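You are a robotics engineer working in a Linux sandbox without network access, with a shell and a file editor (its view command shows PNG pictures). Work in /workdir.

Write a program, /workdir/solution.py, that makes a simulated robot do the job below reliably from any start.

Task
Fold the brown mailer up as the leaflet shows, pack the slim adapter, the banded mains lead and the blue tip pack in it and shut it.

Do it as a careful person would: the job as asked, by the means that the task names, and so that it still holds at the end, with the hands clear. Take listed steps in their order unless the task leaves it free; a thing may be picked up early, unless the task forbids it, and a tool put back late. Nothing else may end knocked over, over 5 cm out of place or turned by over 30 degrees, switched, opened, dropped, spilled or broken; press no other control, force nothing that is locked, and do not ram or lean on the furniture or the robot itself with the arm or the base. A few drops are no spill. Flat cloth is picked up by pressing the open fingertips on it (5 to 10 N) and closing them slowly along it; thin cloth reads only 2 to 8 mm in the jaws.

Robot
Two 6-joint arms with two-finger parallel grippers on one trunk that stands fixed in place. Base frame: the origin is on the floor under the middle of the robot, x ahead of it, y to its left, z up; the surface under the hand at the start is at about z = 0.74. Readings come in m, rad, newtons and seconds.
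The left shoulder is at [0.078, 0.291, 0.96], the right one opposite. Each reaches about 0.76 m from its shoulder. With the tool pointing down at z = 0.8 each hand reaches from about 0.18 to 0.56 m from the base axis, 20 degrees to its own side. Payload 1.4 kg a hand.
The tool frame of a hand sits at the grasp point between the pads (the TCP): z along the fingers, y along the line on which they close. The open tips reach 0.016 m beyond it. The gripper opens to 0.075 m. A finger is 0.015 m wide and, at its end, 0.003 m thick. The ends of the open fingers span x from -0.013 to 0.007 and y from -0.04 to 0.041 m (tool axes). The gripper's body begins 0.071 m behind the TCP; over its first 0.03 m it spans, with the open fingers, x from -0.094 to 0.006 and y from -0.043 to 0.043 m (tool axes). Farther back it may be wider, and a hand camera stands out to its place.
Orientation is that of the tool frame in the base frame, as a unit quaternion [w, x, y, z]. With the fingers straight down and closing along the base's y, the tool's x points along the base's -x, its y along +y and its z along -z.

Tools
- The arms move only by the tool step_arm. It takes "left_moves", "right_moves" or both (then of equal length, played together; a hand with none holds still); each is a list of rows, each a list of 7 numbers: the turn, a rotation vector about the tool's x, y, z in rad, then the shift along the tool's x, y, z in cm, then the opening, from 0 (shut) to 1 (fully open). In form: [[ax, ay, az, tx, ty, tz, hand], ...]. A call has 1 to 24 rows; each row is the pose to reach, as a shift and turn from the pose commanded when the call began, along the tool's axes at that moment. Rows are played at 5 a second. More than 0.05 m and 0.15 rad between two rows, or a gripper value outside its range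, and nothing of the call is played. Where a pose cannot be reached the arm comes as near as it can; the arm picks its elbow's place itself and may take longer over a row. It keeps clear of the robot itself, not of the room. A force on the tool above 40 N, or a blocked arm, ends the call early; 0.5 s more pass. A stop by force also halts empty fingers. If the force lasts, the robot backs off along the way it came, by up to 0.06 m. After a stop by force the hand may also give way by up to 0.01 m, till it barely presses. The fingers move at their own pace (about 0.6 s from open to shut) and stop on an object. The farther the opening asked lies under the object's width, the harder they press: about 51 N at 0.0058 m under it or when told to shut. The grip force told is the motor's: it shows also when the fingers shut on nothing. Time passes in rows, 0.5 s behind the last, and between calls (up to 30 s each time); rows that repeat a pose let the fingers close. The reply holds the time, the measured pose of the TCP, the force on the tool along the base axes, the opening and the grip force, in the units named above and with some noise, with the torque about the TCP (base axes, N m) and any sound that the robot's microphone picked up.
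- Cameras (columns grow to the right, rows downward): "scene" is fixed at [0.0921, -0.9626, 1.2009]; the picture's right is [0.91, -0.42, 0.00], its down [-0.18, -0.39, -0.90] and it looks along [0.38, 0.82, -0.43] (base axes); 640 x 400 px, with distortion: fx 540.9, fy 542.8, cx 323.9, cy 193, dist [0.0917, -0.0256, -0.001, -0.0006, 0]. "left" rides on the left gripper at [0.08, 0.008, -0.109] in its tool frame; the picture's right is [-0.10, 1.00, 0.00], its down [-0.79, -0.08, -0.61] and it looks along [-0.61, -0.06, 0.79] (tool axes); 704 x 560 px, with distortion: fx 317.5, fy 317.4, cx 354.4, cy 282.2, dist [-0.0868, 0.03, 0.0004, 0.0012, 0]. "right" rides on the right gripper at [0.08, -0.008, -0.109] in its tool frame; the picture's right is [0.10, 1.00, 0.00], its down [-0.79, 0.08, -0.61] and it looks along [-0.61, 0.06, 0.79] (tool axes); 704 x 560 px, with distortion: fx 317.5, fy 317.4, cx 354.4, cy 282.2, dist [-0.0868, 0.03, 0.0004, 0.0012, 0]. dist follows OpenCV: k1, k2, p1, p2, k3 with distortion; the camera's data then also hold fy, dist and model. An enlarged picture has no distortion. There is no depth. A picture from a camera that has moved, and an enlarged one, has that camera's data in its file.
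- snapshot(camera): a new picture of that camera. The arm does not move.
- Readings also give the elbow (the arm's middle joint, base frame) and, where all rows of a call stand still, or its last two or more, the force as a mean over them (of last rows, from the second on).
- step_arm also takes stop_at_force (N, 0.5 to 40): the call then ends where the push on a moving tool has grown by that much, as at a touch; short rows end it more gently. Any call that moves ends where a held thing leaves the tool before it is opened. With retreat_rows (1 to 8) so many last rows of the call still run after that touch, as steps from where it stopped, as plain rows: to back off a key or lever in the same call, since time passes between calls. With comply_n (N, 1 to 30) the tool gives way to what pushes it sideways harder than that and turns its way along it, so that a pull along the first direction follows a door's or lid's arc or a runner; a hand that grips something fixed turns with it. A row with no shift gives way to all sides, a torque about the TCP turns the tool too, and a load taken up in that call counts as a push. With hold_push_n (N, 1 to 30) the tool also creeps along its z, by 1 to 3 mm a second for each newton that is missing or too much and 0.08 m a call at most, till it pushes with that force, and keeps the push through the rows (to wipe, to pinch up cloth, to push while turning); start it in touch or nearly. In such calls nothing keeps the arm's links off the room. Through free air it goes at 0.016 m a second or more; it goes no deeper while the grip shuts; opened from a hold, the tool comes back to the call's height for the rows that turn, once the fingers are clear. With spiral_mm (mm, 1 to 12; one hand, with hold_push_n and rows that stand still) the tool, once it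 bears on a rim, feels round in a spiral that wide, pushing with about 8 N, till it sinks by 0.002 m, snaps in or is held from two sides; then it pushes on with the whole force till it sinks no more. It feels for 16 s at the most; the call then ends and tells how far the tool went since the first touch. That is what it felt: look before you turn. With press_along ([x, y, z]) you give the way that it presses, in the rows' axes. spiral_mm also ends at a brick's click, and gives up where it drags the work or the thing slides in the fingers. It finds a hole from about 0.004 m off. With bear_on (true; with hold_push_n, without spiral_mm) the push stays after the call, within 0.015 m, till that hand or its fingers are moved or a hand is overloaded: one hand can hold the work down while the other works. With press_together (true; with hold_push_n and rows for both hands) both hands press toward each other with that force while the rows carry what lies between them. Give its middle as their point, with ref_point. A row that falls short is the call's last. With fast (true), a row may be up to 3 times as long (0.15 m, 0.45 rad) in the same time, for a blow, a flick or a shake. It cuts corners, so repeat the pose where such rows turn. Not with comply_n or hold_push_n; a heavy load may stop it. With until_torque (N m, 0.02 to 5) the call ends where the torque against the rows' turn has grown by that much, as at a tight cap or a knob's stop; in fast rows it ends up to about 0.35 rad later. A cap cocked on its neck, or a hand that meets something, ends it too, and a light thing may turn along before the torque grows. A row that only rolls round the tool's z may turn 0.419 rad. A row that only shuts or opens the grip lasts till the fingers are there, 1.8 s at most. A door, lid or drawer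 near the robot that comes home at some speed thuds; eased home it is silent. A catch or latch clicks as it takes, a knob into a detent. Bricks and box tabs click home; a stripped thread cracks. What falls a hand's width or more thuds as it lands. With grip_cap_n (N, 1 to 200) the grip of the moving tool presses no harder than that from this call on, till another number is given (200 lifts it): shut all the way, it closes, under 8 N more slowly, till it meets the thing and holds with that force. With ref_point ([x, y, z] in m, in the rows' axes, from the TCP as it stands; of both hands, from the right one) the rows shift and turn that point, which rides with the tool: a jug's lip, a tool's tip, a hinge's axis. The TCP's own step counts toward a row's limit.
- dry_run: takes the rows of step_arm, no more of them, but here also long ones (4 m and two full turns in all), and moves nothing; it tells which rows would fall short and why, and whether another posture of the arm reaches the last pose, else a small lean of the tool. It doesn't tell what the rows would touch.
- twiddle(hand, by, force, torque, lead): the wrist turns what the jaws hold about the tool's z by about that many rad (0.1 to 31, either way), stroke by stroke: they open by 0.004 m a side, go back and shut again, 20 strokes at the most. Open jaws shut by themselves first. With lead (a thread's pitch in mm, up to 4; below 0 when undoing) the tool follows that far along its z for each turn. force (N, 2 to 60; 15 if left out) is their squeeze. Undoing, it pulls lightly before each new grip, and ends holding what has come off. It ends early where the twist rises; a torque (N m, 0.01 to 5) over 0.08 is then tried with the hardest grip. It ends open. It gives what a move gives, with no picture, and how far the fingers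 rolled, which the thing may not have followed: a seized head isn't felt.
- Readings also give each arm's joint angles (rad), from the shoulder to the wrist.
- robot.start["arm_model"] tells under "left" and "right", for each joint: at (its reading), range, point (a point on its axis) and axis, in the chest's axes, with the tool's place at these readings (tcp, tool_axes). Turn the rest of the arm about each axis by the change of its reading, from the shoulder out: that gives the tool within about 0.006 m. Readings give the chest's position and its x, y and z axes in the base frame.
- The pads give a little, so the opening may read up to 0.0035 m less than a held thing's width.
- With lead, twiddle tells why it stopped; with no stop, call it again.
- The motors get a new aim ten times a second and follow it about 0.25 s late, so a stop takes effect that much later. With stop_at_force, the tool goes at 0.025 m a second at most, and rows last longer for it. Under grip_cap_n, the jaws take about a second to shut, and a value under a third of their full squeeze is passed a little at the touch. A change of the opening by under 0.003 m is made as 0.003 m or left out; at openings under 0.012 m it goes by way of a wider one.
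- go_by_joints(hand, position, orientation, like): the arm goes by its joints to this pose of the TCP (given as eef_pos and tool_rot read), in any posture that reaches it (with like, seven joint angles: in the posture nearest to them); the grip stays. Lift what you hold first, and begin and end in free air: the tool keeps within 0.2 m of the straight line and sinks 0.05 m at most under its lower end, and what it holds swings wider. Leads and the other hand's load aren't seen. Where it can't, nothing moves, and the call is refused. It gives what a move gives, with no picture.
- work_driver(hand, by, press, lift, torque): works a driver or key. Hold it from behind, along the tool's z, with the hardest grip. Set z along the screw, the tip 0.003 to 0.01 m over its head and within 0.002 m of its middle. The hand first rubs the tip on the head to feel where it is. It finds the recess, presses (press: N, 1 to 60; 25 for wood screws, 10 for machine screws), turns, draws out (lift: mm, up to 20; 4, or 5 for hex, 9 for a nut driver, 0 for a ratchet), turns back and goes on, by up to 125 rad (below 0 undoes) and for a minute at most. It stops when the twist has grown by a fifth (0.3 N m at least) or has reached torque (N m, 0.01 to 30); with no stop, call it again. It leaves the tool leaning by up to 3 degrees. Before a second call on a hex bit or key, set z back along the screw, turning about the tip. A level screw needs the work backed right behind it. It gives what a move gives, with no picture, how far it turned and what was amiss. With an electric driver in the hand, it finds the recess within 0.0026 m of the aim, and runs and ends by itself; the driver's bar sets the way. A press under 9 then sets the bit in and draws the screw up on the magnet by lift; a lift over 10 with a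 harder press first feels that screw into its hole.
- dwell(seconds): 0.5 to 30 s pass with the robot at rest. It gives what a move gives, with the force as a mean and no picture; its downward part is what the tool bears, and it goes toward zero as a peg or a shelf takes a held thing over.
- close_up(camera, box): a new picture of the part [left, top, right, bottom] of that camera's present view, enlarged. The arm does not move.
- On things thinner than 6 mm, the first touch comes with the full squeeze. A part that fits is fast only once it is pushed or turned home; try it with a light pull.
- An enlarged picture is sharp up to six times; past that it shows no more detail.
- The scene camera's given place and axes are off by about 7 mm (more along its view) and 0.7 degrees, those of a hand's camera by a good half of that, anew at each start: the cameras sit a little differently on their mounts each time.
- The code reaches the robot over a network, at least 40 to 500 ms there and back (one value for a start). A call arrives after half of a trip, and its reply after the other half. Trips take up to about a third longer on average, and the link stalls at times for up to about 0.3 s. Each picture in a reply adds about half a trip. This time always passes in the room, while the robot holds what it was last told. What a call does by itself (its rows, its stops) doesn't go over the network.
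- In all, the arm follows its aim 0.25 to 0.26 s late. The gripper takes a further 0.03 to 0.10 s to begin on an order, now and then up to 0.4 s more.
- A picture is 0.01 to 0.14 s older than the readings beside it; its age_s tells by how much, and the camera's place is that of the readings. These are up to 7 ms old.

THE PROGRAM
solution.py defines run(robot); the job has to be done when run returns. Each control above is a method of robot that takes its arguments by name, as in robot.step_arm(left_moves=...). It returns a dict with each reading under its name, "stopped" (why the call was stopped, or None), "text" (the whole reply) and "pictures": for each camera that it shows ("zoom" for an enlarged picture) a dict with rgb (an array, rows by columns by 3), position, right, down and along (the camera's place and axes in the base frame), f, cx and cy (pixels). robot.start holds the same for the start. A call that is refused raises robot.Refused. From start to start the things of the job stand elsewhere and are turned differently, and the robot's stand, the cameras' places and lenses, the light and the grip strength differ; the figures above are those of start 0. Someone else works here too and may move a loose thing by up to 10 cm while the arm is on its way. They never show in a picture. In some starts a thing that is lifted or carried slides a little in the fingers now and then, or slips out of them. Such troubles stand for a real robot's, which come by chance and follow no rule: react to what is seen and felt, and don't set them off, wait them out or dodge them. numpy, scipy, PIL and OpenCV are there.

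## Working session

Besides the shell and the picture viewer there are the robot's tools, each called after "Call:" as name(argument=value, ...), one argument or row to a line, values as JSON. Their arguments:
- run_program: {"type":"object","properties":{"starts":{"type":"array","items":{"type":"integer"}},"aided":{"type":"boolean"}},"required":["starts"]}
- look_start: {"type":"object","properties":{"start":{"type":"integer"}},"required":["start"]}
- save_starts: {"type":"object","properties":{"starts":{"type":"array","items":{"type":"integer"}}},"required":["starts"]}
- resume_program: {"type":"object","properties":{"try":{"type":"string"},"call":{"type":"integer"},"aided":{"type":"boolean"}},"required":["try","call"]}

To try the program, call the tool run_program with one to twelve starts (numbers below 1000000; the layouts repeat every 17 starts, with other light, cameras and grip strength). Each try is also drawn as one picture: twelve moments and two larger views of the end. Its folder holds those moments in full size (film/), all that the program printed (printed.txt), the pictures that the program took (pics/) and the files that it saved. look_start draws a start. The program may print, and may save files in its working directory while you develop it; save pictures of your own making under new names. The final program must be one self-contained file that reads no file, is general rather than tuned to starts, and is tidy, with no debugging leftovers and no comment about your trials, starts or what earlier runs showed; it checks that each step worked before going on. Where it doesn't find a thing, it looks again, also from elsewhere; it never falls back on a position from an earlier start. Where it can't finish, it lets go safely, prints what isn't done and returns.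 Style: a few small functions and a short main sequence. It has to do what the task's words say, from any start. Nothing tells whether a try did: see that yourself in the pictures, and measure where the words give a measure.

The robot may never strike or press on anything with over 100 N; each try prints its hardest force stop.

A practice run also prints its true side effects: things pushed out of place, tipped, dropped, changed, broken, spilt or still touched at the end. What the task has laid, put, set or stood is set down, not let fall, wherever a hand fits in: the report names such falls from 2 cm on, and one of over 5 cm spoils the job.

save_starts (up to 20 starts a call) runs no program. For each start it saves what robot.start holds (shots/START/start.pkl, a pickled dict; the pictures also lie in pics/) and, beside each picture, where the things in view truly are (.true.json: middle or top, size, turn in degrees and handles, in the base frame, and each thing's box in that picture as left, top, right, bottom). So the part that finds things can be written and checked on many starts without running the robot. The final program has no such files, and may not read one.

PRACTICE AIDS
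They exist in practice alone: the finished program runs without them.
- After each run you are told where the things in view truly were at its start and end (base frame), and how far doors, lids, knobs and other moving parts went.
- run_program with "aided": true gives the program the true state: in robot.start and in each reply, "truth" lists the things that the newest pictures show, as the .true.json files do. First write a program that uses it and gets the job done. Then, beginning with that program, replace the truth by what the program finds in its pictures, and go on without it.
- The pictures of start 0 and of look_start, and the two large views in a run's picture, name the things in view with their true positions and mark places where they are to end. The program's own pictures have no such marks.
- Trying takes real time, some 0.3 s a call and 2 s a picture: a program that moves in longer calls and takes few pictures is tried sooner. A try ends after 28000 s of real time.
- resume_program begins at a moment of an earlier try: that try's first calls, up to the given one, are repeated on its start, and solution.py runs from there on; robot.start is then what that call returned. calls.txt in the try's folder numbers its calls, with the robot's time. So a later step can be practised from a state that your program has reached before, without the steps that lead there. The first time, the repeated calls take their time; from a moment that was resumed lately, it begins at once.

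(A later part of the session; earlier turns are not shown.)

```bash
cd /workdir; cat src/g_pack.py src/f_setup.py
```

```text
# ---------------------------------------------------------------- carrying things

Grasp = namedtuple('Grasp', 'hand thing way_round along lean tilt')
CARRY_HEIGHT = 105


def packing_grasp(hand, thing, way_round=0):
    """The grasp that fits in the mailer: across the thing's near end, leaning toward the lid."""
    return Grasp(hand, thing, way_round, -25 * (thing.size[0] > OPEN), 15, 0)


def awkwardness(grasp):
    change = np.subtract(grasp[3:], packing_grasp(*grasp[:2])[3:])
    return np.abs(change) @ (.3, 1, 3) + grasp.way_round % 180 / 5


def span(grasp):
    return grasp.thing.size[0 if grasp.way_round % 180 else 1]


def holding(grasp, place, height=0):
    """The pose that holds a thing this high over a place whose x runs along the thing."""
    hand, thing, way_round, along, lean, tilt = grasp
    return hand.at(0, along, thing.size[2] / 2 - 3 + abs(tilt) / 4 + height, turn(Y, tilt) @ aim(-90, 0, lean),
                   within=place @ frame(rotation=turn(Z, way_round - 90)))


def lid_gap(pose, mailer):
    """How far a hand stays beside or in front of the lid of a mailer that stands here."""
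    x, y, _ = carry(inv(mailer) @ pose, BULK).T
    return max(np.abs(x).min() - 160, 50 - y.max())


def ease(grasp, place, mailer=None):
    """The room that a grasp leaves to the arm's limits and, if there is one, to the standing mailer."""
    poses = [holding(grasp, place, height) for height in (0, CARRY_HEIGHT)]
    return min(*map(grasp.hand.slack, poses), 1 if mailer is None else lid_gap(poses[0], mailer) / 150)


def hand_for(cell, place):
    return cell.left if place[1, 3] > cell.station[1, 3] else cell.right


def choose_grasp(cell, thing):
    """The plainest grasp that reaches the thing with some room to spare."""
    place, long, mailer = cell.places[thing], thing.size[0] > OPEN, cell.mailer
    kinds = product(range(0, 360, 180 if long else 90), (-25, 0, 25) if long else (0,), range(-15, 46, 10),
                    (0, 8, -8, 15, -15))
    grasps = [Grasp(hand_for(cell, place), thing, *kind) for kind in kinds]
    eases = {grasp: ease(grasp, place, mailer.pose if mailer.stands() else None) for grasp in grasps}
    enough = .04 if mailer.stands() else .15
    best = max(eases, key=lambda grasp: 75 * min(eases[grasp] / enough, 1) + eases[grasp] - awkwardness(grasp))
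    if eases[best] < .02:
        raise Trouble(f'the {thing.name} is out of reach')
    return best


def holds(grasp):
    return abs(grasp.hand.width - span(grasp)) < 5


def note(cell, thing, place):
    """Remember where a thing was seen, or forget its place if it was not."""
    cell.places.pop(thing, None)
    if place is not None:
        cell.places[thing] = place


def close_in(grasp):
    """Come down on a thing, watching it on the way, and grip it. False if it is not where it was thought to be."""
    hand, thing, cell = grasp.hand, grasp.thing, grasp.hand.cell
    for height, pace, slip in (CARRY_HEIGHT, BRISK, 25), (45, 20, 10), (12, 10, 8):
        place = cell.places[thing]
        hand.go(holding(grasp, place, height), grip=min(OPEN, span(grasp) + 28), push=0, pace=pace, hold=2)
        seen = fit_thing([snapshot(hand)], thing, place)
        if seen is None or not agree(seen, place, slip, slip):
            hand.go(holding(grasp, place, CARRY_HEIGHT), pace=BRISK)
            note(cell, thing, find_thing(cell, [snapshot(hand)], thing))
            return False
        if height > thing.size[2]:
            cell.places[thing] = seen
    hand.go(frame((hand.goal() - hand.pose())[2, 3] * Z) @ holding(grasp, place), pace=5)
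    hand.go(grip=0, squeeze=30, hold=6)
    if not holds(grasp):
        hand.go(grip=OPEN, hold=3)
        hand.go(holding(grasp, place, CARRY_HEIGHT))
    return holds(grasp)


def locate(cell, thing):
    """Where the thing lies; it is looked for if that is not known."""
    if thing not in cell.places:
        rest(*cell.hands)
        find_things(cell, tour(cell, WIDE_VIEWS[:2], STATIONS[0]), [thing])
        rest(*cell.hands)
    return cell.places[thing]


def pick(grasp):
    """Lift a thing; whether that worked."""
    hand, thing, cell = grasp.hand, grasp.thing, grasp.hand.cell
    if cell.mailer.stands():
        hand.go(hand.at(290, -50, 130, aim(-90, 0, 20)), pace=BRISK, hold=0)
    if not close_in(grasp):
        return False
    cell.load = grasp, cell.places.pop(thing)
    hand.go(frame(30 * Z) @ hand.goal(), hold=0)
    return True


def set_down(grasp, place, *way):
    """Carry the held thing along a way, lower it to its place and let go; whether it is then seen there."""
    hand, thing, cell = grasp.hand, grasp.thing, grasp.hand.cell
    hand.go(*way, holding(grasp, place, 60), pace=BRISK)
    if not holds(grasp):
        cell.load = None
        hand.go(holding(grasp, place, CARRY_HEIGHT), grip=OPEN, pace=BRISK)
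        return False
    hand.go(holding(grasp, place, 15), holding(grasp, place, -1), pace=10)
    cell.load = None
    hand.go(grip=span(grasp) + 6, hold=3)
    hand.go(holding(grasp, place, 30), frame(-10 * X) @ holding(grasp, place, CARRY_HEIGHT))
    seen = fit_thing([snapshot(hand)], thing, place)
    note(cell, thing, seen)
    return seen is not None and agree(seen, place, 14, 12)


def needed_room(cell):
    return cover(cell.station, ROOM) | (distance_to(under_blank(*way_of_blank(cell))) <= 10)


def packing_ease(hand, thing, place):
    return max(ease(packing_grasp(hand, thing, way_round), place, hand.cell.station) for way_round in (0, 180))


def parking_place(cell, grasp):
    """The spot beside the working room that is freest and that the hand reaches best, both now and later."""
    hand, thing = grasp[:2]
    others = [cover(place, footprint(other, 0)) for other, place in cell.places.items() if other is not thing]
    room = np.minimum(distance_to(np.any([cell.taken, *others], 0)) / 300, distance_to(needed_room(cell)) / 60)
    points = [(x * thing.size[0], y * thing.size[1], 0) for x, y in product((-.5, -.25, 0, .25, .5), (-.5, .5))]
    best, choice, lifted = .05, None, holding(grasp, cell.places[thing], CARRY_HEIGHT)
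    for x, y, yaw in product(range(230, 600, 16), range(150, 560, 16), range(0, 360, 30)):
        place = on_table(x, y * hand.side, yaw)
        cells = (carry(place, points)[:, :2] - (MAP_X[0], MAP_Y[0])) / CELL
        if (merit := ndimage.map_coordinates(room, cells.T, order=0).min()) > best:
            midway = between(lifted, holding(grasp, place, CARRY_HEIGHT), .5)
            if (merit := min(merit, ease(grasp, place), hand.slack(midway), packing_ease(hand, thing, place))) > best:
                best, choice = merit, place
    if choice is None:
        raise Trouble(f'there is no room for the {thing.name}')
    return choice


def park(cell, thing):
    """Set a thing down out of the way, where it is easy to take again."""
    grasp = choose_grasp(cell, thing)
    place = parking_place(cell, grasp)
    if pick(grasp):
        set_down(grasp, place, frame(40 * Z) @ grasp.hand.goal())
    grasp.hand.go(grasp.hand.at(230, -50, 170, aim(-90, 5, 10), within=cell.station), grip=OPEN, pace=BRISK, hold=0)


def well_placed(cell, thing):
    """Whether a thing is out of the way of the folding and can be packed from where it lies."""
    place = locate(cell, thing)
    in_the_way = (cover(place, footprint(thing, 0)) & needed_room(cell)).any()
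    return not in_the_way and packing_ease(hand_for(cell, place), thing, place) > .05


def pack(cell, thing):
    """Lay a thing in its place in the mailer, keeping in front of the standing lid."""
    grasp = choose_grasp(cell, thing)
    hand = grasp.hand
    berth = cell.mailer.pose @ frame((*thing.berth, CARD), turn(Z, 90 - grasp.way_round))
    if awkwardness(grasp):
        park(cell, thing)
    elif pick(grasp):
        beside = hand.at(290, -45, CARRY_HEIGHT + 8, aim(-90, 0, grasp.lean + 5))
        set_down(grasp, berth, frame(80 * Z) @ hand.goal(), beside,
                 frame(-15 * X) @ holding(grasp, berth, CARRY_HEIGHT))
        hand.go(hand.at(200, -50, 125, aim(-90, 0, 20)), pace=BRISK, hold=0)
        look(cell)


def packed(cell, thing):
    return cell.mailer.holds(locate(cell, thing))


# ---------------------------------------------------------------- getting ready

STATIONS = [on_table(x, y, -90) for x, y in ((385, 0), (380, 20), (372, 40), (368, 60), (365, 80))]
HALF_ROOM = [(200, -150), (285, -90), (285, -50), (385, -50), (385, 90), (280, 120), (185, 150), (172, 250), (110, 335)]
ROOM = HALF_ROOM + mirrored(HALF_ROOM)       # what the blank and the hands need of the table
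DRAG_SPOTS = (195, -35), (195, 35), (140, -40), (140, 40), (130, -95), (130, 95)
WIDE_VIEWS = ((150, -50, 220, aim(-90, 5, 0)), (380, -85, 220, aim(-90, 0, 0)), (340, 20, 220, aim(-90, 5, 20)),
              (240, 0, 200, aim(-20, 20, 5)))
CLOSE_VIEWS = ((150, 0, 160, aim(0, 50, 0)), (130, -60, 110, aim(0, 25, 15)), (200, -10, 100, aim(-90, 45, 20)),
               (160, 40, 120, aim(-90, -5, 30)), (150, 20, 110, aim(-90, 0, 10)))


def tour(cell, views, within):
    """Both hands' pictures from each of these views."""
    pictures = []
    for view in views:
        move(*(hand.to(hand.at(*view, within=within), grip=OPEN, push=0) for hand in cell.hands), pace=BRISK, hold=2)
        pictures += [snapshot(hand) for hand in cell.hands]
        for hand in cell.hands:
            hand.anchor()
    return pictures


def study_blank(cell, views, within):
    """Find the flat blank and use it as a gauge for the arms and cameras; gives the pictures."""
    for shift in (0, 0, 0), (30, 0, 30), (-30, 20, 30):
        pictures = tour(cell, views, within @ frame(shift))
        sightings = sight_all(pictures, find_blank(pictures))
        if all(sum(s.picture.hand is hand for s in sightings) > 1 for hand in cell.hands):
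            if calibrate(cell, cell.rounds + [sightings]) < 2:
                cell.rounds.append(sightings)
                return pictures
    raise Trouble('the flat blank was not found')


def find_things(cell, pictures, things):
    """Note where the things lie, looking again from elsewhere for any that the pictures don't show."""
    for thing in things:
        for shift in (0, 0, 0), (0, -30, 40), (0, 60, 20), None:
            place = find_thing(cell, pictures, thing)
            if place is not None:
                break
            if shift is None:
                raise Trouble(f'the {thing.name} was not found')
            pictures = tour(cell, WIDE_VIEWS[1:3], STATIONS[0] @ frame(shift))
        cell.places[thing] = place


def under_blank(*poses):
    return np.any([cover(pose, panel.corners) for pose in poses for panel in PANELS.values()], 0)


def distance_to(cells):
    return ndimage.distance_transform_edt(~cells) * CELL


def survey(cell):
    """Find everything, map the free table and choose the place at which to work."""
    pictures = study_blank(cell, WIDE_VIEWS, STATIONS[0])
    find_things(cell, pictures, (LEAD, ADAPTER, PACK))
    loose = [cover(place, footprint(thing, 22)) for thing, place in cell.places.items()]
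    free = bare_table(pictures) | (distance_to(under_blank(cell.mailer.pose)) <= 12) | np.any(loose, 0)
    cell.taken = ndimage.binary_opening(~free, iterations=1)
    behind = cell.taken & (MAP_X[:, None] > 380)
    cell.station = min(STATIONS, key=lambda station: (behind & cover(station, ROOM)).sum() + station[1, 3] / 20)


def way_of_blank(cell):
    return [between(cell.mailer.pose, cell.station, share) for share in np.linspace(0, 1, 7)]


def on_blank(hand, spot, blank, z=1):
    """The pose of a finger on a spot of the blank; the tool stays square to the robot."""
    return frame(hand.at(*spot, z, np.eye(3), within=blank)[:3, 3],
                 hand.at(0, 0, 0, aim(0, 10, 0), within=hand.cell.station)[:3, :3])


def drag_spot(hand, way):
    """The spot of the blank that the hand reaches best all along the way."""
    return max(DRAG_SPOTS, key=lambda spot: min(hand.slack(on_blank(hand, spot, blank)) for blank in way))


def drag_blank(cell):
    """Slide the flat blank to the working place with a fingertip of each hand."""
    way, hands = way_of_blank(cell), cell.hands
    paths = {h: [on_blank(h, drag_spot(h, way), blank) for blank in way] for h in hands}

    def left_to_go(hand):
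        return (paths[hand][-1] - hand.pose())[:3, 3] * (1, 1, 0)

    def pull(hand):
        ahead = (-hand.side, 1, 1) * (left_to_go(hand) @ way[0][:3, :3])
        return 5 * ahead / max(norm(ahead), 10) - 8 * Z

    move(*(h.to(*(frame(z * Z) @ paths[h][0] for z in (110, 16)), grip=0) for h in hands), pace=BRISK, hold=0)
    move(*(h.to(paths[h][0]) for h in hands), pace=6, hold=0)
    move(*(h.to(push=-8 * Z) for h in hands), least=3, hold=0)
    move(*(h.to(push=pull(h)) for h in hands), least=2, hold=0)
    move(*(h.to(*paths[h][1:]) for h in hands), pace=10)
    for _ in range(3):
        if max(norm(left_to_go(h)) for h in hands) > 3:
            move(*(h.to(frame(np.clip(left_to_go(h), -15, 15)) @ h.goal()) for h in hands), pace=6)
    move(*(h.to(paths[h][-1], push=0, relax=True) for h in hands), least=3, hold=0)
    move(*(h.to(frame(120 * Z) @ h.goal()) for h in hands), hold=0)


def square_blank(cell):
    """Bring the blank to the working place, with the loose things out of the way."""
    for _ in range(4):
        for thing in THINGS:
            see_to(cell, thing, park, well_placed)
        if not agree(cell.mailer.pose, cell.station, 10, 2.5):
            drag_blank(cell)
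        study_blank(cell, CLOSE_VIEWS, cell.station)
        if agree(cell.mailer.pose, cell.station, 12, 3):
            return
    raise Trouble('the blank would not slide into place')
```

```bash
cd /workdir; cat src/h_fold.py src/i_lid.py
```

```text
# ---------------------------------------------------------------- folding

def rest(*hands, shift=(0, 0, 0)):
    """Lift the open hands clear of the mailer, to where their cameras see all of it."""
    poses = [hand.at(180, -45, 200, aim(-85, 8, 6), within=frame(shift) @ hand.cell.station) for hand in hands]
    move(*(hand.to(pose, grip=OPEN, push=0) for hand, pose in zip(hands, poses)), pace=BRISK, squeeze=200)


def press(hand, x, y, tool, force):
    """Hold the card down with shut fingers."""
    hand.go(hand.at(x, y, 22, tool), pace=BRISK, hold=0)
    hand.go(hand.at(x, y, 1, tool), pace=6, hold=0)
    hand.go(push=-force * Z, least=3, hold=0)


def lift(hand, height):
    hand.go(push=0, relax=True, least=2, hold=0)
    hand.go(frame(height * Z) @ hand.goal(), hold=0)


def feel_card(hands, layers=1):
    if not all(CARD * layers - 2 < hand.width < CARD * layers + 4 for hand in hands):
        raise Trouble('the jaws do not hold the card')


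def brace(helper, hold, push, share=.7):
    """The holding hand's leg: it takes up what the other hand pushes sideways."""
    return helper.to(push=hold + share * np.array([push[0], -push[1], 0, 0, 0, 0]))


def feel_table(hand, pose):
    """Touch the table under this pose; gives the shift that lets the fingertip skim over it."""
    hand.go(frame(15 * Z) @ pose, hold=0)
    hand.go(frame(-6 * Z) @ pose, pace=7)
    return frame(((hand.pose() - pose)[2, 3] + 3) * Z)


def prise(hand, edge, inward, tool, rise, weight=16, squeeze=5.5, ahead=0):
    """Give a flat panel its first bend: pinch its edge off the table and roll over the fingertip that stands on it."""
    inward = np.array([*inward, 0.])
    finger = FINGER * np.sign(tool[:, 1] @ inward)
    x, y = edge + (OPEN - 6 - 3 * hand.cell.attempt) * inward[:2]

    def stand(z, tilt):
        return hand.at(x, y, z, turn(np.cross(Z, inward), tilt) @ tool, finger)

    force = ahead * inward - weight * Z
    hand.go(stand(50, -3), stand(22, -3), grip=OPEN, pace=BRISK, hold=0)
    hand.go(stand(0, -3), pace=6)
    hand.go(push=np.r_[force, np.cross(finger * tool[:, 1], force)], least=3, hold=0)
    finger *= .85
    hand.go(stand(0, 3), grip=0, squeeze=squeeze, least=12, hold=0)
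    hand.go(stand(0, rise), pace=(20, 3.4))
    hand.go(grip=OPEN, push=0, least=2, hold=0)
    hand.go(stand(25, rise), stand(70, 0), pace=BRISK, hold=0)


def prise_flap(hand):
    prise(hand, (244.3, 0), (-1, 0), aim(-90, 0, 10), 40)


def prise_back_ear(hand):
    prise(hand, (160, 90), (-1, 0), aim(-90, 0, 26), 34)


def prise_front(hand):
    prise(hand, (60, -132), (0, 1), aim(0, 8, 0), 33, weight=20, squeeze=8.5, ahead=3)


def sweep(hand, hinge, outward, tool, finger, upto, force, hold, radius=50, stride=15, wedge=0):
    """Swing a panel up round its hinge with a fingertip under it, pushing harder wherever it stalls.

    Below the angle `wedge` the fingertip has no room to slide toward the hinge and only presses that way.
    """
    outward, angle = np.array(outward, float), None
    for _ in range(20):
        tip, before = hand.where(finger), angle
        out, up = (tip[:2] - hinge) @ outward, tip[2] - 1.5
        angle, reach = np.degrees(np.arctan2(up, out)), np.hypot(out, up)
        if angle > upto - 4:
            return
        if before is not None and angle < before + .6 * stride:
            force += 1
        pull, reach = (3.5, reach) if angle < wedge else (0, max(radius, reach - stride / 3))
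        cos, sin = polar(min(angle + stride, upto))
        push = np.r_[-outward * (force * sin + pull * cos), force * cos - pull * sin]
        move(hand.to(hand.at(*(hinge + outward * reach * cos), 1.5 + reach * sin, tool, finger), push=push),
             brace(hand.other, hold, push), pace=12)
    raise Trouble('a panel would not swing up')


def raise_front(hand):
    """Swing the front wall up by its edge or, if a finger fits under it, right over; it springs back part way."""
    helper, holder = hand.other, aim(-90, 25, 0)
    out, up = polar(hand.cell.mailer.angles['front'], 68)
    low = up < 28
    tool = aim(0, 22, 8 if low else 15)

    def under(out, z):
        return hand.at(42, -64 - out, z, tool, FINGER)

    move(hand.to(under(out + 8, up + 50), grip=OPEN), helper.to(helper.at(45, 20, 80, holder), grip=0),
         pace=BRISK, hold=0)
    press(helper, 35, 17, holder, 20)
    hold = helper.order.push
    skim = feel_table(hand, under(out + 8, 0)) if low else frame((up - 22) * Z)
    hand.go(skim @ under(out + 8, 0), pace=12, hold=0)
    hand.go(skim @ under(out - 6, 0), push=3 * Y, pace=8)
    if low:
        sweep(hand, (42, -64), (0, -1), tool, FINGER, 85, 4, hold, wedge=60)
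    else:
        sweep(hand, (42, -64), (0, -1), tool, FINGER, 125, 4, hold)
        for angle, push in (148, (0, 3, -8)), (160, (0, 1, -14)), (170, (0, 0, -17)):
            move(hand.to(under(*polar(angle, 54)), push=push), helper.to(push=hold), pace=8, hold=2)
        hand.go(under(*polar(150, 52)), under(*polar(120, 52)), push=0, hold=0)
    move(hand.to(under(2, 55), under(25, 60), under(45, 62), under(50, 110), push=0), helper.to(push=hold), hold=0)
    lift(helper, 100)


def fold_front_ear(hand):
    """Sweep a front ear round until it lies against the front wall and pinch it there; it springs back square."""
    helper, holder = hand.other, aim(-90, 12, 3)

    def behind(x, y, z, grip):
        return hand.at(x, y, z, aim(0, 28, np.interp(y, (-112, -85), (1, 10))), -grip / 2)

    move(hand.to(behind(140, -112, 95, 0), behind(140, -112, 24, 0), grip=0),
         helper.to(helper.at(40, -45, 100, holder), helper.at(40, -50, 20, holder), grip=0), pace=BRISK, hold=0)
    press(helper, 40, -55.5, holder, 18)
    for x, y, grip in (140, -85, 0), (142, -62, 30), (132, -38, 60), (106, -24, 75), (85, -26, 75), (68, -36, 75):
        hand.go(behind(x, y, 24, grip), grip=grip, pace=12)
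        if hand.where(-grip / 2)[0] > x + 25:
            raise Trouble('a front ear jammed')
    hand.go(hand.at(62, -48, 26, aim(0, 28, 0), -FINGER / 2), grip=FINGER, hold=2)
    hand.go(hand.at(62, -63, 26, aim(0, 28, 0)), grip=0, squeeze=15, hold=3)
    hand.go(grip=45, hold=2)
    hand.go(behind(72, -34, 24, OPEN), behind(88, -26, 24, OPEN), behind(118, -26, 24, OPEN), grip=OPEN, hold=0)
    hand.go(behind(135, -26, 100, OPEN), pace=BRISK, hold=0)
    lift(helper, 100)


def right_front(hand):
    """Push the front wall upright, so that its ears lie flat on the floor."""
    helper, tool, holder = hand.other, aim(0, 25, 12), aim(-90, 25, 0)
    move(hand.to(hand.at(70, -100, 110, tool), hand.at(60, -97, 50, tool), grip=0),
         helper.to(helper.at(45, 0, 100, holder), grip=0), pace=BRISK, hold=0)
    press(helper, 35, -10, holder, 20)
    hand.go(hand.at(60, -66, 50, tool), push=2.5 * Y, pace=8, hold=2)
    hand.go(hand.at(60, -90, 50, tool), hand.at(80, -90, 120, tool), push=0, pace=12, hold=0)
    lift(helper, 100)


def fold_back_ear(hand):
    """Fold a back ear over while the back wall still lies flat; it springs back to upright."""
    helper, tool, holder = hand.other, aim(-80, 35, 33), aim(-90, 20, 10)

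    def beside(x, z):
        return hand.at(x, 88, z, tool)

    move(hand.to(beside(168, 100), beside(168, 60), grip=0),
         helper.to(helper.at(60, 40, 120, holder), helper.at(30, 98, 60, holder), grip=0),
         pace=BRISK, hold=0)
    press(helper, 30, 98, holder, 16)
    hold = helper.order.push
    skim = feel_table(hand, beside(171, 0))
    hand.go(*(skim @ beside(x, 0) for x in (170, 165, 152)), push=-X, pace=8)
    sweep(hand, (100, 88), (1, 0), tool, 0, 150, 2, hold, radius=42, stride=22)
    move(hand.to(beside(58, 13), push=-3 * Z), helper.to(push=hold), pace=10)
    hand.go(beside(70, 35), beside(100, 45), beside(115, 45), beside(125, 100), push=0)
    lift(helper, 100)


def raise_back(hand):
    """Lift the back wall by one ear and then the other; this hand stays on, holding the wall up and the floor down."""
    helper, start = hand.other, hand.cell.mailer.angles['back']
    midway = 45 if start < 35 else start

    def ear(who, wall, lean, y=102, z=38, inward=0):
        along, up = polar(wall)
        return who.at(99, 64 + (y - 64) * along - z * up, 1.5 + (y - 64) * up + z * along, aim(-90, inward, lean))

    if start < midway:
        move(helper.to(ear(helper, start, start + 14, z=85), grip=41),
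             hand.to(hand.at(120, 10, 110, aim(-90, 10, 5)), grip=41), pace=BRISK, hold=0)
        helper.go(ear(helper, start, start + 8), pace=12)
        helper.go(grip=0, squeeze=200, hold=4)
        helper.go(push=-5 * Z, least=2, hold=0)
        helper.go(*(ear(helper, wall, wall + 8) for wall in np.linspace(start, midway, 4)[1:]),
                  push=(0, 0, -6, 280), pace=(20, 4))
    hand.go(ear(hand, midway, midway - 45, 110 + (midway - 45) / 2, 78), grip=41, pace=BRISK, hold=0)
    hand.go(ear(hand, midway, midway - 46), pace=12)
    hand.go(grip=0, squeeze=200, hold=4)
    move(helper.to(push=0), hand.to(push=(0, 0, -6, 280)), least=2, hold=0)
    if start < midway:
        helper.go(grip=FINGER, hold=2)
        helper.go(ear(helper, 45, 50, z=80), helper.at(150, -10, 120, aim(-90, 20, 25)), pace=BRISK, hold=0)
    hand.go(*(ear(hand, wall, wall - 46) for wall in np.linspace(midway, 90, 4)[1:]),
            push=(0, 0, -8, 280), pace=(20, 4))
    hand.go(ear(hand, 90, 44, inward=-2), push=(0, 0, -20, 100), least=3)


def hold_wall(hand):
    """Hold the mailer down by a side wall that is already locked."""
    hand.go(hand.at(102, -10, 95, aim(-90, 0, 40)), grip=FINGER, pace=BRISK)
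    hand.go(hand.at(100, 20, 36, aim(-90, 0, 44)), pace=12)
    hand.go(grip=0, squeeze=200, hold=3)
    hand.go(push=(0, 0, -18, 100), least=3)


def astride(hand, panel, x, y, slant, angles):
    """The pose that holds a panel at this point of the flat blank, the fingers lying along it at a slant."""
    along = np.array([*-polar(slant)[::-1], 0])
    pose = panel_poses(angles)[panel]
    return hand.at(*carry(pose, (x, y, CARD / 2)), pose[:3, :3] @ np.stack([np.cross(Z, along), Z, along], 1))


def crease_flap(hand):
    """Take a side flap right up to its middle creases, swing it up and fold the nearer of them well over."""
    def under(x, z):
        return hand.at(x, -25, z, aim(-90, 55, 10), -12)

    def flap(wall, top, x=171):
        return astride(hand, 'right wall top', x, -25, 106, {'right outer wall': wall, 'right wall top': top})

    hand.go(under(200, 110), under(262, 50), grip=24, pace=BRISK, hold=0)
    hand.go(under(258, 15), under(252, 7), pace=12)
    hand.go(under(230, 8), pace=8)
    hand.go(under(218, 46), push=(-.5, 0, 1.5), pace=12)
    hand.go(flap(24, 12), push=(-2, 0, 0), pace=12)
    hand.go(grip=0, squeeze=25, hold=4)
    feel_card([hand])
    for wall, top in (50, 5), (80, 5):
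        hand.go(flap(wall, top), push=(0, 0, -2, 0, -200))
    for wall, top in (60, 40), (45, 67), (28, 92):
        hand.go(flap(wall, top), push=(2, 0, -4, 0, -200))
    hand.go(flap(42, 58), push=0, hold=0)
    hand.go(grip=24, hold=2)
    hand.go(flap(42, 58, 262), pace=BRISK, hold=0)


def roll_wall(hand):
    """Fork a creased side flap over the ears and down, and squeeze its two walls together."""
    helper, hold = hand.other, hand.other.order.push

    def fork(x, z, lean, grip):
        return hand.at(x, -12, z, turn(Y, lean) @ aim(-90, 0, 22), -grip / 2)

    hand.go(fork(225, 110, 40, 60), fork(215, 45, 55, 60), grip=60, pace=BRISK, hold=0)
    for x, z, lean, grip, inward, down in ((175, 45, 55, 60, 0, 0), (140, 48, 55, 60, 1.5, 0), (120, 50, 55, 60, 2, 0),
                                           (106, 50, 55, 60, 3, 0), (105, 50, 40, 58, 2, 2), (105, 48, 25, 54, 2, 3),
                                           (105, 42, 10, 48, 1, 4), (105, 32, 2, 36, 1, 3), (105, 24, 0, 24, 0, 2)):
        push = np.array([-inward, 0, -down])
        move(hand.to(fork(x, z, lean, grip), grip=grip, push=push), brace(helper, hold, push, 1),
             ramp=True, squeeze=200, pace=(12, 5))
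    hand.go(fork(100, 20, 0, 0), grip=0, ramp=True, least=5, hold=2)


def click_wall(hand):
    """Tip the rolled wall inward, so that its tabs drop into their slots, and let go of it."""
    hand.go(push=-8 * Z, grip=0, squeeze=20, least=2, hold=0)
    for lean in 8, 15:
        hand.go(hand.at(100 + polar(lean, 25)[1], -12, 19, aim(-90, -lean, 24)), hold=2)
    hand.go(hand.at(100, -12, 22, aim(-90, 0, 24)), push=0, least=2, hold=0)
    hand.go(grip=FINGER, hold=2)
    hand.go(hand.at(100, -12, 100, aim(-90, 0, 24)), pace=BRISK, hold=0)


def fold_side(hand):
    """Roll a side flap into a wall and lock it, while the other hand holds the mailer."""
    helper, cell = hand.other, hand.cell
    if cell.mailer.angles[f'{helper.name} outer wall'] > 80:
        hold_wall(helper)
    else:
        if cell.mailer.angles['front'] < 80:
            right_front(hand)
            look(cell)
        raise_back(helper)
    look(cell, {'back': 90}, [hand])
    if cell.mailer.angles['back'] < 82:
        raise Trouble('the back wall is not upright')
    if cell.mailer.angles[f'{hand.name} wall top'] < 20:
        crease_flap(hand)
    roll_wall(hand)
    click_wall(hand)
    helper.go(push=0, least=2, hold=0)
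    helper.go(grip=FINGER, hold=2)
    helper.go(helper.at(105, 0, 95, aim(-90, 5, 40)), pace=BRISK, hold=0)

# ---------------------------------------------------------------- the lid

def on_lid(panel, x, y, z=1.5, **angles):
    """Where a point of the flat blank lies when the back wall stands, with the lid's creases at these angles."""
    return carry(panel_poses({'back': 90, **angles})[panel], (x, y, z))


def bend_wings(*hands):
    """Take both wings and bend them in as far as the hands can."""
    def wing(hand, angle, x=125):
        return astride(hand, 'right wing', x, 200 + .55 * (x - 125), 60, {'back': 90, 'right wing': angle})

    move(*(h.to(h.at(210, 0, 185, aim(0, 50, 10)), wing(h, 5, 185), grip=52) for h in hands), pace=BRISK, hold=0)
    move(*(h.to(wing(h, 5)) for h in hands), pace=12)
    move(*(h.to(grip=0) for h in hands), hold=3)
    feel_card(hands)
    move(*(h.to(*(wing(h, angle) for angle in (20, 35, 50, 65)), push=(0, 0, -2, 0, 0, -160)) for h in hands), hold=0)
    for hand in hands:
        hand.go(*(wing(hand, angle) for angle in (80, 96, 112)))
        hand.go(*(wing(hand, angle) for angle in (96, 80, 62)), push=0, pace=(20, 8), hold=0)
    move(*(h.to(grip=30) for h in hands), hold=2)
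    move(*(h.to(wing(h, 62, 175), h.at(165, 15, 170, aim(-45, 55, 20))) for h in hands), pace=BRISK, hold=0)


def crease_wings(*hands):
    """Push both wings over onto the lid and pinch them there; they spring back square."""
    def jaws(x, ahead, grip, push=None, **how):
        move(*(h.to(h.at(x, 62.5 - ahead, 142.5, aim(0, 55, 0), grip / 2), grip=grip, push=push) for h in hands),
             ramp=True, **how)

    jaws(160, 33, 60, pace=BRISK, hold=0)
    jaws(122, 33, 55, pace=12)
    for x, ahead, grip, force in (100, 37, 52, 2), (85, 36, 44, 3.5), (66, 30, 35, 3), (64, 12, 16, 1):
        jaws(x, ahead, grip, -force * X, pace=8, least=3)
    move(*(h.to(h.at(64, 61, 142.5, aim(0, 55, 0)), grip=0, push=0) for h in hands), squeeze=25, hold=4)
    feel_card(hands, 2)
    hands[0].cell.mailer.angles.update({f'{hand.name} wing': 94 for hand in hands})
    jaws(66, 36, 44, squeeze=200, least=3, hold=0)
    jaws(125, 40, 55, pace=15, hold=0)
    move(*(h.to(h.at(190, 0, 170, aim(-30, 40, 15))) for h in hands), pace=BRISK, hold=0)


def bend_tuck(hand):
    """Take the tuck from above, bend it forward as far as the wrist goes and push it on with the upper finger."""
    start = max(11, hand.cell.mailer.angles['tuck'])

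    def tuck(angle, y=288, slant=25):
        return astride(hand, 'tuck', 0, y, slant, {'back': 90, 'tuck': angle})

    def upon(angle, lean, grip):
        return hand.at(*on_lid('tuck', 0, 294, 0, lid=2, tuck=angle), turn(X, lean) @ aim(0, 25, 0), -grip / 2)

    hand.go(hand.at(170, -40, 220, aim(-45, 15, 22)), hand.at(50, 10, 280, aim(0, 28, 22)), tuck(start, 330, 33),
            grip=OPEN, pace=BRISK, hold=0)
    hand.go(tuck(start), pace=12)
    hand.go(grip=0, hold=3)
    feel_card([hand])
    hand.go(*map(tuck, np.linspace(start, 86, 5)[1:]), push=(0, 0, -4, 120), pace=(20, 4.6))
    for angle, lean, grip in (96, 84, 16), (116, 76, FINGER):
        hand.go(upon(angle, lean, grip), grip=grip, push=(0, 2, -7), ramp=True, pace=6, least=4)
    hand.go(tuck(72), tuck(58), push=0, hold=0)
    hand.go(tuck(58, 335), hand.at(190, -20, 230, aim(-10, 30, 30)), pace=BRISK, hold=0)


def on_edge(hand, lid, tuck, gap, off=0):
    """The pose and opening with one fingertip on the tuck and the other this far from the lid."""
    back = max(-4, lid - 28)
    grip = min(OPEN, polar(tuck, 42)[1] / polar(lid - back)[0] + gap)
    tip = on_lid('tuck', 0, 298, off, lid=lid, tuck=tuck) + turn(X, back) @ (5 * Z)
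    return hand.at(*tip, turn(X, back) @ aim(0, 46, 0), grip / 2), grip


def lower_lid(hand):
    """Curl the tuck under, hold it so against the lid and swing it in behind the front wall."""
    start, bent = (hand.cell.mailer.angles[name] for name in ('lid', 'tuck'))

    def bear(pose, grip, ahead, down):
        hand.go(pose, grip=grip, push=(0, ahead, -down), ramp=True, pace=8)

    def on_top(lid):
        return hand.at(*on_lid('lid', 0, 203, 0, lid=lid), aim(0, 30, 0), -FINGER)

    above, opening = on_edge(hand, start, bent, 15, -22)
    hand.go(hand.at(150, 20, 260, aim(0, 30, 20)), frame((20, -10, 20)) @ above, above,
            grip=opening, pace=BRISK, hold=0)
    hand.go(on_edge(hand, start, bent, 15, -5)[0], pace=10)
    for lid, tuck, gap, ahead, down in ((9, 72, 13, 0, 1.2), (11, 92, 13, .7, 2.5), (9, 110, 10, 1, 3.5),
                                        (12, 117, 4, 0, 4.3), (26, 118, 4, 0, 4.3), (40, 118, 4, .4, 3.8),
                                        (55, 118, 4, .8, 3.3), (69, 118, 4, 1, 3.3)):
        bear(*on_edge(hand, max(lid, start), max(tuck, bent), gap), ahead, down)
    for lid in 76, 86:
        bear(on_top(lid), OPEN, -1, 5.5)
    hand.go(on_top(76), push=0, pace=6, hold=0)
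    hand.go(frame(90 * Z) @ hand.goal(), hold=0)


def press_lid(hand):
    """Press the lid home."""
    tool = aim(0, 20, 10)
    hand.go(hand.at(25, -30, 135, tool), grip=0, pace=BRISK, hold=2)
    for y, z, force in (-34, 98, 2), (-38, 85, 3), (-40, 75, 4), (-40, 70, 6), (-40, 70, 12):
        hand.go(hand.at(25, y, z, tool), push=-force * Z, pace=8)
    hand.go(push=-2 * Z, least=3)
    hand.go(hand.at(25, -40, 120, tool), push=0, pace=8)
```

```bash
cd /workdir; cat src/z_cell.py src/e_track.py src/e_things.py src/c_card.py
```

```text
# ---------------------------------------------------------------- the job

class Cell:
    """The robot with its two hands, and what is known of the mailer."""

    def __init__(self, robot):
        self.robot, self.reply, self.mailer = robot, robot.start, Mailer()
        self.left, self.right = Hand(self, 'left'), Hand(self, 'right')
        self.hands = self.left, self.right
        self.rounds = []          # sightings of the flat blank
        self.places = {}          # where each thing was last seen
        self.taken = None         # the map's cells that are not free table
        self.station = STATIONS[0]    # the pose at which the mailer is folded
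        self.load = None          # the grasp of the thing that is being carried, and where it came from
        self.attempt = 0          # how often the present step has been tried before
        self.clicks = 0           # how many have been heard

    def call(self, control, **arguments):
        try:
            reply = getattr(self.robot, control)(**arguments)
        except self.robot.Refused as refusal:
            raise Trouble(str(refusal))
        if 'left_eef_pos' in reply:
            self.reply = reply
            self.clicks += reply['text'].count('click')
        return reply


def let_go(cell):
    """Put back what is being carried; then ease off, loosen both grips and draw the hands away."""
    load, cell.load = cell.load, None
    if load:
        set_down(*load, holding(*load, CARRY_HEIGHT))
    move(*(h.to(push=0, relax=True) for h in cell.hands), least=2, hold=0)
    move(*(h.to(grip=min(OPEN, h.width + 20)) for h in cell.hands), hold=2)
    low = [h for h in cell.hands if h.where()[2] < 170]
    for hand in low:
        backed = hand.goal() @ frame(-40 * Z)
        hand.go(backed, frame(max(0, 90 - hand.where()[2]) * Z) @ backed, hold=0)
    rest(*cell.hands)


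def attempt(cell, action, *arguments):
    """Do one action; if it runs into trouble, let go. Whether it ran through."""
    try:
        action(*arguments)
    except Trouble as trouble:
        print(f'{action.__name__}: {trouble}')
        let_go(cell)
        return False
    return True


def ensure(action, hands, creases, clicks=0):
    """Repeat a folding action until it is seen and heard to be done.

    `creases` gives their least and usual angles; an action without any goes by what it feels.
    """
    cell = hands[0].cell
    clicks += cell.clicks
    creases = {name if name in PANELS else f'{hand.name} {name}': pair
               for hand in hands for name, pair in creases.items()}
    for cell.attempt in range(5):
        felt = attempt(cell, action, *hands)
        look(cell, {name: usual for name, (_, usual) in creases.items()})
        seen = all(cell.mailer.angles[name] >= least for name, (least, _) in creases.items())
        if (seen if creases else felt) and (cell.clicks >= clicks or cell.attempt > 1):
            return
    raise Trouble(f'the step "{action.__name__.replace("_", " ")}" would not work')


def see_to(cell, thing, action, done):
    """Repeat an action on a thing until it is seen to be done."""
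    for cell.attempt in range(8):
        if done(cell, thing):
            return
        attempt(cell, action, cell, thing)
    raise Trouble(f'could not {action.__name__} the {thing.name}')


def fold_mailer(cell):
    left, right = [cell.left], [cell.right]
    survey(cell)
    square_blank(cell)
    rest(*cell.hands)
    for hand in right, left:
        ensure(prise_flap, hand, {'inner wall': (11, 15)})
        ensure(prise_back_ear, hand, {'back ear': (10, 15)})
    ensure(prise_front, right, {'front': (7, 11)})
    ensure(raise_front, right, {'front': (77, 86), 'left front ear': (-90, -36), 'right front ear': (-90, -36)})
    for hand in right, left:
        ensure(fold_front_ear, hand, {'front ear': (78, 87)})
    ensure(right_front, right, {'front': (81, 87)})
    for hand in right, left:
        ensure(fold_back_ear, hand, {'back ear': (82, 90)})
    for hand in right, left:
        ensure(fold_side, hand, {'outer wall': (83, 90), 'wall top': (0, 81), 'inner wall': (0, 98), 'back': (0, 90)},
               clicks=2)


def pack_things(cell):
    for thing in THINGS:
        see_to(cell, thing, pack, packed)


def shut_mailer(cell):
    ensure(bend_wings, cell.hands, {'wing': (40, 57)})
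    ensure(crease_wings, cell.hands, {})
    ensure(bend_tuck, [cell.right], {'tuck': (48, 59), 'lid': (-20, 2)})
    ensure(lower_lid, [cell.right], {'lid': (60, 88), 'tuck': (80, 98)})
    ensure(press_lid, [cell.right], {'lid': (86, 91), 'tuck': (80, 98)})


def run(robot):
    cell = Cell(robot)
    to_do = {'folded': fold_mailer, 'packed': pack_things, 'shut': shut_mailer}
    try:
        for done, stage in list(to_do.items()):
            stage(cell)
            del to_do[done]
        print('The mailer is folded, packed and shut.')
    except Trouble as trouble:
        with suppress(Trouble):
            let_go(cell)
        print(f'Stopped because {trouble}. The mailer is not {", not ".join(to_do)}.')


# ---------------------------------------------------------------- following the mailer

SLABS = [np.array([(x, y, z) for x, y in panel.corners for z in (0, CARD)]) for panel in PANELS.values()]
SLAB_POINTS, SLAB_PANEL = np.vstack(SLABS), np.repeat(np.arange(len(SLABS)), [len(slab) for slab in SLABS])
SLAB_ENDS = np.cumsum([len(slab) for slab in SLABS])[:-1]


def card_evidence(picture):
    """1 on card, -1 beside it, and 0 on what is dark enough to be a hand."""
    brown = picture.brownness()
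    return (picture.clear * (brown - (1 - brown) * (against_table(picture)[0] > .5))).astype(np.float32)


def edge_evidence(picture):
    """Near 1 along the card's cut edges."""
    shade = np.log(picture.grey)
    slope = np.hypot(cv2.Sobel(shade, -1, 1, 0), cv2.Sobel(shade, -1, 0, 1))
    return cv2.GaussianBlur(np.minimum(slope / .5, 1) * picture.clear, (0, 0), 1.5)


class View:
    """A picture, ready to be compared with shapes that the mailer may have."""

    def __init__(self, picture):
        self.picture, self.camera = picture, picture.camera()
        self.card, self.edges = card_evidence(picture), edge_evidence(picture)

    def within(self, image, corners):
        return sum_within(image, np.split(self.picture.project(corners, self.camera), SLAB_ENDS))

    def along(self, points):
        return sample(self.edges, self.picture.project(points, self.camera)[None]).sum()


def fit_mailer(pictures, pose, angles, loose):
    """The pose and the loose creases' angles that fit the pictures best; None if they don't show the mailer.

    `angles` are those from before; `loose` gives those that are now expected.
    """
    views, names = [View(picture) for picture in pictures], list(loose)
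    rims = np.isin(RIM_PANEL, [list(PANELS).index(name) for name in loose])
    points, panels = np.r_[SLAB_POINTS, RIM_POINTS[rims]], np.r_[SLAB_PANEL, RIM_PANEL[rims]]
    expected = np.array(list(loose.values()), float)

    def state(x):
        return pose @ frame((*x[:2], 0), turn(Z, x[2])), {**angles, **dict(zip(loose, x[3:]))}

    def shape(x):
        place, folds = state(x)
        return np.split(carry(place, folded(points, panels, folds)), [len(SLAB_POINTS)])

    def likeness(x):
        corners, edges = shape(x)
        return (sum(view.within(view.card, corners) + 20 * view.along(edges) for view in views)
                - 3 * np.abs(x[3:] - expected).sum())

    x = np.r_[climb(lambda shift: likeness(np.r_[shift, expected]), np.zeros(3), np.array([16, 16, 8]), 2), expected]
    for i in [*range(3, len(x))] * 2:
        trials = x[i], angles[names[i - 3]], *range(0, 125, 5)
        x = max((np.r_[x[:i], angle, x[i + 1:]] for angle in trials), key=likeness)
    x = climb(likeness, x, np.r_[4, 4, 2, np.full(len(loose), 4)], 3)
    card, seen = np.sum([[view.within(image, shape(x)[0]) for image in (view.card, abs(view.card))] for view in views], 0)
    return state(x) if card > .7 * seen > 5000 else None


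def look(cell, expected=(), hands=()):
    """Rest the hands and see where the mailer stands, and how far the creases are folded that should now be so."""
    mailer, hands = cell.mailer, hands or cell.hands
    expected = dict(expected, front=dict(expected).get('front', mailer.angles['front']))
    for shift in (0, 0, 0), (0, 0, 45), (30, 0, 20):
        rest(*hands, shift=shift)
        found = fit_mailer([snapshot(hand) for hand in hands], mailer.pose, mailer.angles, expected)
        for hand in hands:
            hand.anchor()
        if found:
            mailer.pose, mailer.angles = found
            return
    raise Trouble('the mailer was lost from sight')


# ---------------------------------------------------------------- finding the things and free room

Thing = namedtuple('Thing', 'name size bevel patch berth')   # patch: its white part; berth: its place in the mailer
ADAPTER = Thing('slim adapter', (104, 48, 26), 3, (56, 35), (-46, 2))
LEAD = Thing('banded mains lead', (100, 32, 18), 13, (42, 32), (5, 2))
PACK = Thing('blue tip pack', (55, 40, 18), 0, (0, 0), (50, -15))
THINGS = ADAPTER, LEAD, PACK


def against_table(picture):
    """A picture's brightness and warmth as compared with those of the bare table."""
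    clear, grey, warm = (picture.from_above(image, 0, np.arange(260, 600, 8.), np.arange(-500, 560, 8.))
                         for image in (picture.clear, picture.grey, picture.warm))
    plain = (clear > .9) & (np.abs(warm + .02) < .09) & (grey > 80)
    if not plain.any():
        return picture.grey / 150, picture.warm
    return picture.grey / np.median(grey[plain]), picture.warm - np.median(warm[plain])


def bare_table(pictures):
    """The map's cells that most pictures show as bare table."""
    votes = 0
    for p in pictures:
        light, warm = against_table(p)
        plain = (np.abs(warm) < .07) & (np.abs(p.green) < .05) & (light > .55) & (light < 1.27)
        votes += p.from_above((2 * plain - 1) * p.clear, 0)
    return votes > 0


def thing_evidence(picture, thing):
    """Two images, between -1 and 1: of the thing's own colour and of white."""
    light, warm = against_table(picture)
    if thing is not PACK:
        body = np.minimum((.54 - light - 7 * np.clip(warm + .025, -.06, 0)) / .08, (.22 - np.abs(warm + .1)) / .03)
        body = np.maximum(body, (.2 - light) / .04)
    else:
        body = np.maximum((-warm * np.maximum(light, .7) - .16) / .06, -1. * (light < 1.25))
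    white = np.minimum((light - 1.1) / .1, (.1 - warm) / .03)
    return [(np.clip(image, -1, 1) * picture.clear).astype(np.float32) for image in (body, white)]


def thing_stencil(thing, step):
    """What those two images, seen from above, should show round the thing's middle; a perfect match scores 1."""
    half = int(thing.size[0] / step)
    along, across = np.abs(np.mgrid[-half:half + 1, -half:half + 1]) * 2 * step

    def within(length, width, *_):
        return np.clip((length - along) / step / 2 + .5, 0, 1) * np.clip((width - across) / step / 2 + .5, 0, 1)

    body, patch = within(*thing.size), within(*thing.patch) * any(thing.patch)
    dark, belt = body - patch, within(*np.add(thing.size, 36)) - body
    belt /= belt.sum()
    stencil = np.dstack([dark / dark.sum() - belt, patch / dark.sum() - belt * patch.max() / 2])
    return cv2.GaussianBlur((stencil / np.abs(stencil).sum()).astype(np.float32), (0, 0), 2.5 / step)


def cover(pose, corners, xs=MAP_X, ys=MAP_Y):
    """The map's cells under a polygon."""
    cells = (carry(pose, np.pad(corners, ((0, 0), (0, 1))))[:, :2] - (xs[0], ys[0])) / (xs[1] - xs[0])
    return cv2.fillPoly(np.zeros((len(xs), len(ys)), np.uint8), [np.round(cells[:, ::-1]).astype(np.int32)], 1) > 0


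def oblong(length, width):
    return np.array([(1, 1), (-1, 1), (-1, -1), (1, -1)]) * (length, width) / 2


def footprint(thing, margin):
    return oblong(*np.add(thing.size[:2], 2 * margin))


def guess_thing(cell, pictures, thing):
    """The pose on the map that looks most like the thing."""
    evidence, seen = 0, 0
    for p in pictures:
        body, white = thing_evidence(p, thing)
        evidence += np.dstack([p.from_above(body, thing.size[2] / 2), p.from_above(white, thing.size[2])])
        seen += p.from_above(p.clear, thing.size[2] / 2)
    evidence /= np.maximum(seen, 1)[..., None]
    for other, place in cell.places.items():
        if {thing, other} == {ADAPTER, LEAD}:
            evidence[cover(place, footprint(other, 4))] = -1
    return best_match(evidence, thing_stencil(thing, CELL), range(0, 180, 6))[1]


def in_sight(picture, place):
    """1 where a picture can show what lies at this place: in the mailer, that is through its opening."""
    mailer = picture.hand.cell.mailer
    if not mailer.holds(place):
        return picture.clear
    opening = carry(mailer.pose, np.c_[oblong(190, 124), np.full(4, WALL)])
    pixels = picture.project(opening, picture.camera()).astype(np.int32)
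    return picture.clear * cv2.fillConvexPoly(np.zeros_like(picture.clear), pixels, 1)


def fit_thing(pictures, thing, guess, contrast=.2):
    """The pose near the guess at which the thing's shape fits the pictures; None if they don't show it there."""
    cameras, clears = [p.camera() for p in pictures], [in_sight(p, guess) for p in pictures]
    bodies = [thing_evidence(p, thing)[0] * clear for p, clear in zip(pictures, clears)]
    shape = np.vstack([oblong(*thing.size[:2] - thing.bevel * cut) for cut in 2 * np.eye(2)])
    belt, top = footprint(thing, 12), thing.size[2]
    boxed = pictures[0].hand.cell.mailer.holds(guess)      # in the mailer its sides mirror the card
    patch = oblong(*thing.patch), (top / 2, top) if thing is LEAD else (top,)

    def under(images, pose, corners, heights=(.8 * top * boxed, top)):
        block = carry(pose, [(x, y, z) for x, y in corners for z in heights])
        return sum(sum_within(image, [p.project(block, camera)]) for p, camera, image in zip(pictures, cameras, images))

    def moved(x):
        return guess @ frame((*x[:2], 0), turn(Z, x[2]))

    def likeness(x):
        return under(bodies, moved(x), shape) - 1.5 * under(bodies, moved(x), *patch)

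    pose = moved(climb(likeness, np.zeros(3), np.array([8, 8, 8]), 4))
    white, inside, around = (np.array([under(images, pose, *part) for images in (bodies, clears)])
                             for part in (patch, [shape], [belt]))
    white, inside, around = (dark / (seen + 50) for dark, seen in (white, inside - white, around - inside))
    stands_out = inside > .2 - .4 * boxed and inside - around > contrast
    return pose if stands_out and (white < inside - .5 or thing is PACK) else None


def find_thing(cell, pictures, thing):
    return fit_thing(pictures, thing, guess_thing(cell, pictures, thing), contrast=1)


def agree(a, b, shift, degrees):
    """Whether two poses on the table are alike, but for a half turn."""
    step = inv(a) @ b
    return norm(step[:2, 3]) < shift and abs((heading(step) + 90) % 180 - 90) < degrees

# ---------------------------------------------------------------- the mailer

CARD, WALL = 3., 69.      # the card's thickness and the folded mailer's height
Panel = namedtuple('Panel', 'parent hinge axis corners')
EAR = [(100, 67.5), (156, 67.5), (160, 71), (160, 114), (135, 127.5), (100, 130)]
HALF_TUCK = [(88, 256), (88, 297), (85, 309), (78, 316), (67, 318.5)]


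def mirrored(corners):
    return [(-x, y) for x, y in corners[::-1]]


def blank_panels():
    """The blank's panels: each with its parent, its crease and its corners as it lies flat."""
    panels = {'floor': Panel(None, (0, 0), (1, 0), [(-103.2, -64), (103.2, -64), (103.2, 64), (-103.2, 64)]),
              'front': Panel('floor', (0, -64), (-1, 0), [(-100, -132), (100, -132), (100, -64), (-100, -64)]),
              'back': Panel('floor', (0, 64), (1, 0), [(-100, 64), (100, 64), (100, 132), (-100, 132)]),
              'lid': Panel('back', (0, 132), (1, 0), [(-92, 132), (92, 132), (92, 256), (-92, 256)]),
              'tuck': Panel('lid', (0, 256), (1, 0), HALF_TUCK + mirrored(HALF_TUCK))}
    sides = {'front ear': ('front', 100, [(x, -y) for x, y in EAR[::-1]]),
             'back ear': ('back', 100, EAR),
             'outer wall': ('floor', 103.2, [(103.2, -65.5), (171.3, -65.5), (171.3, 65.5), (103.2, 65.5)]),
             'wall top': ('outer wall', 171.3, [(171.3, -61.5), (178.2, -61.3), (178.2, 61.3), (171.3, 61.5)]),
             'inner wall': ('wall top', 178.2, [(178.2, -61.3), (244.3, -58.5), (244.3, 58.5), (178.2, 61.3)]),
             'wing': ('lid', 92, [(92, 136), (105, 138), (117, 145), (130, 157), (142, 173), (151.5, 188),
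                                  (151.5, 229), (92, 250)])}
    for side, sign in ('right', 1), ('left', -1):
        for name, (parent, x, corners) in sides.items():
            panels[f'{side} {name}'] = Panel(parent if parent in panels else f'{side} {parent}', (sign * x, 0),
                                             (0, -sign), corners if sign > 0 else mirrored(corners))
    return panels


PANELS = blank_panels()


def panel_poses(angles):
    """Each panel's pose in the mailer's frame, with the creases at these angles."""
    poses = {None: np.eye(4)}
    for name, panel in PANELS.items():
        hinge = frame((*panel.hinge, CARD / 2))
        fold = frame(rotation=turn((*panel.axis, 0), angles.get(name, 0)))
        poses[name] = poses[panel.parent] @ hinge @ fold @ inv(hinge)
    return poses


class Mailer:
    """Where the mailer stands and how far each crease is folded."""

    def __init__(self):
        self.pose = on_table(385, 0, -90)
        self.angles = dict.fromkeys(list(PANELS)[1:], 0.)

    def stands(self):
        return self.angles['back'] > 45

    def holds(self, place):
        x, y, _ = carry(inv(self.pose), place[:3, 3])
        return self.stands() and abs(x) < 95 and abs(y) < 64
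```

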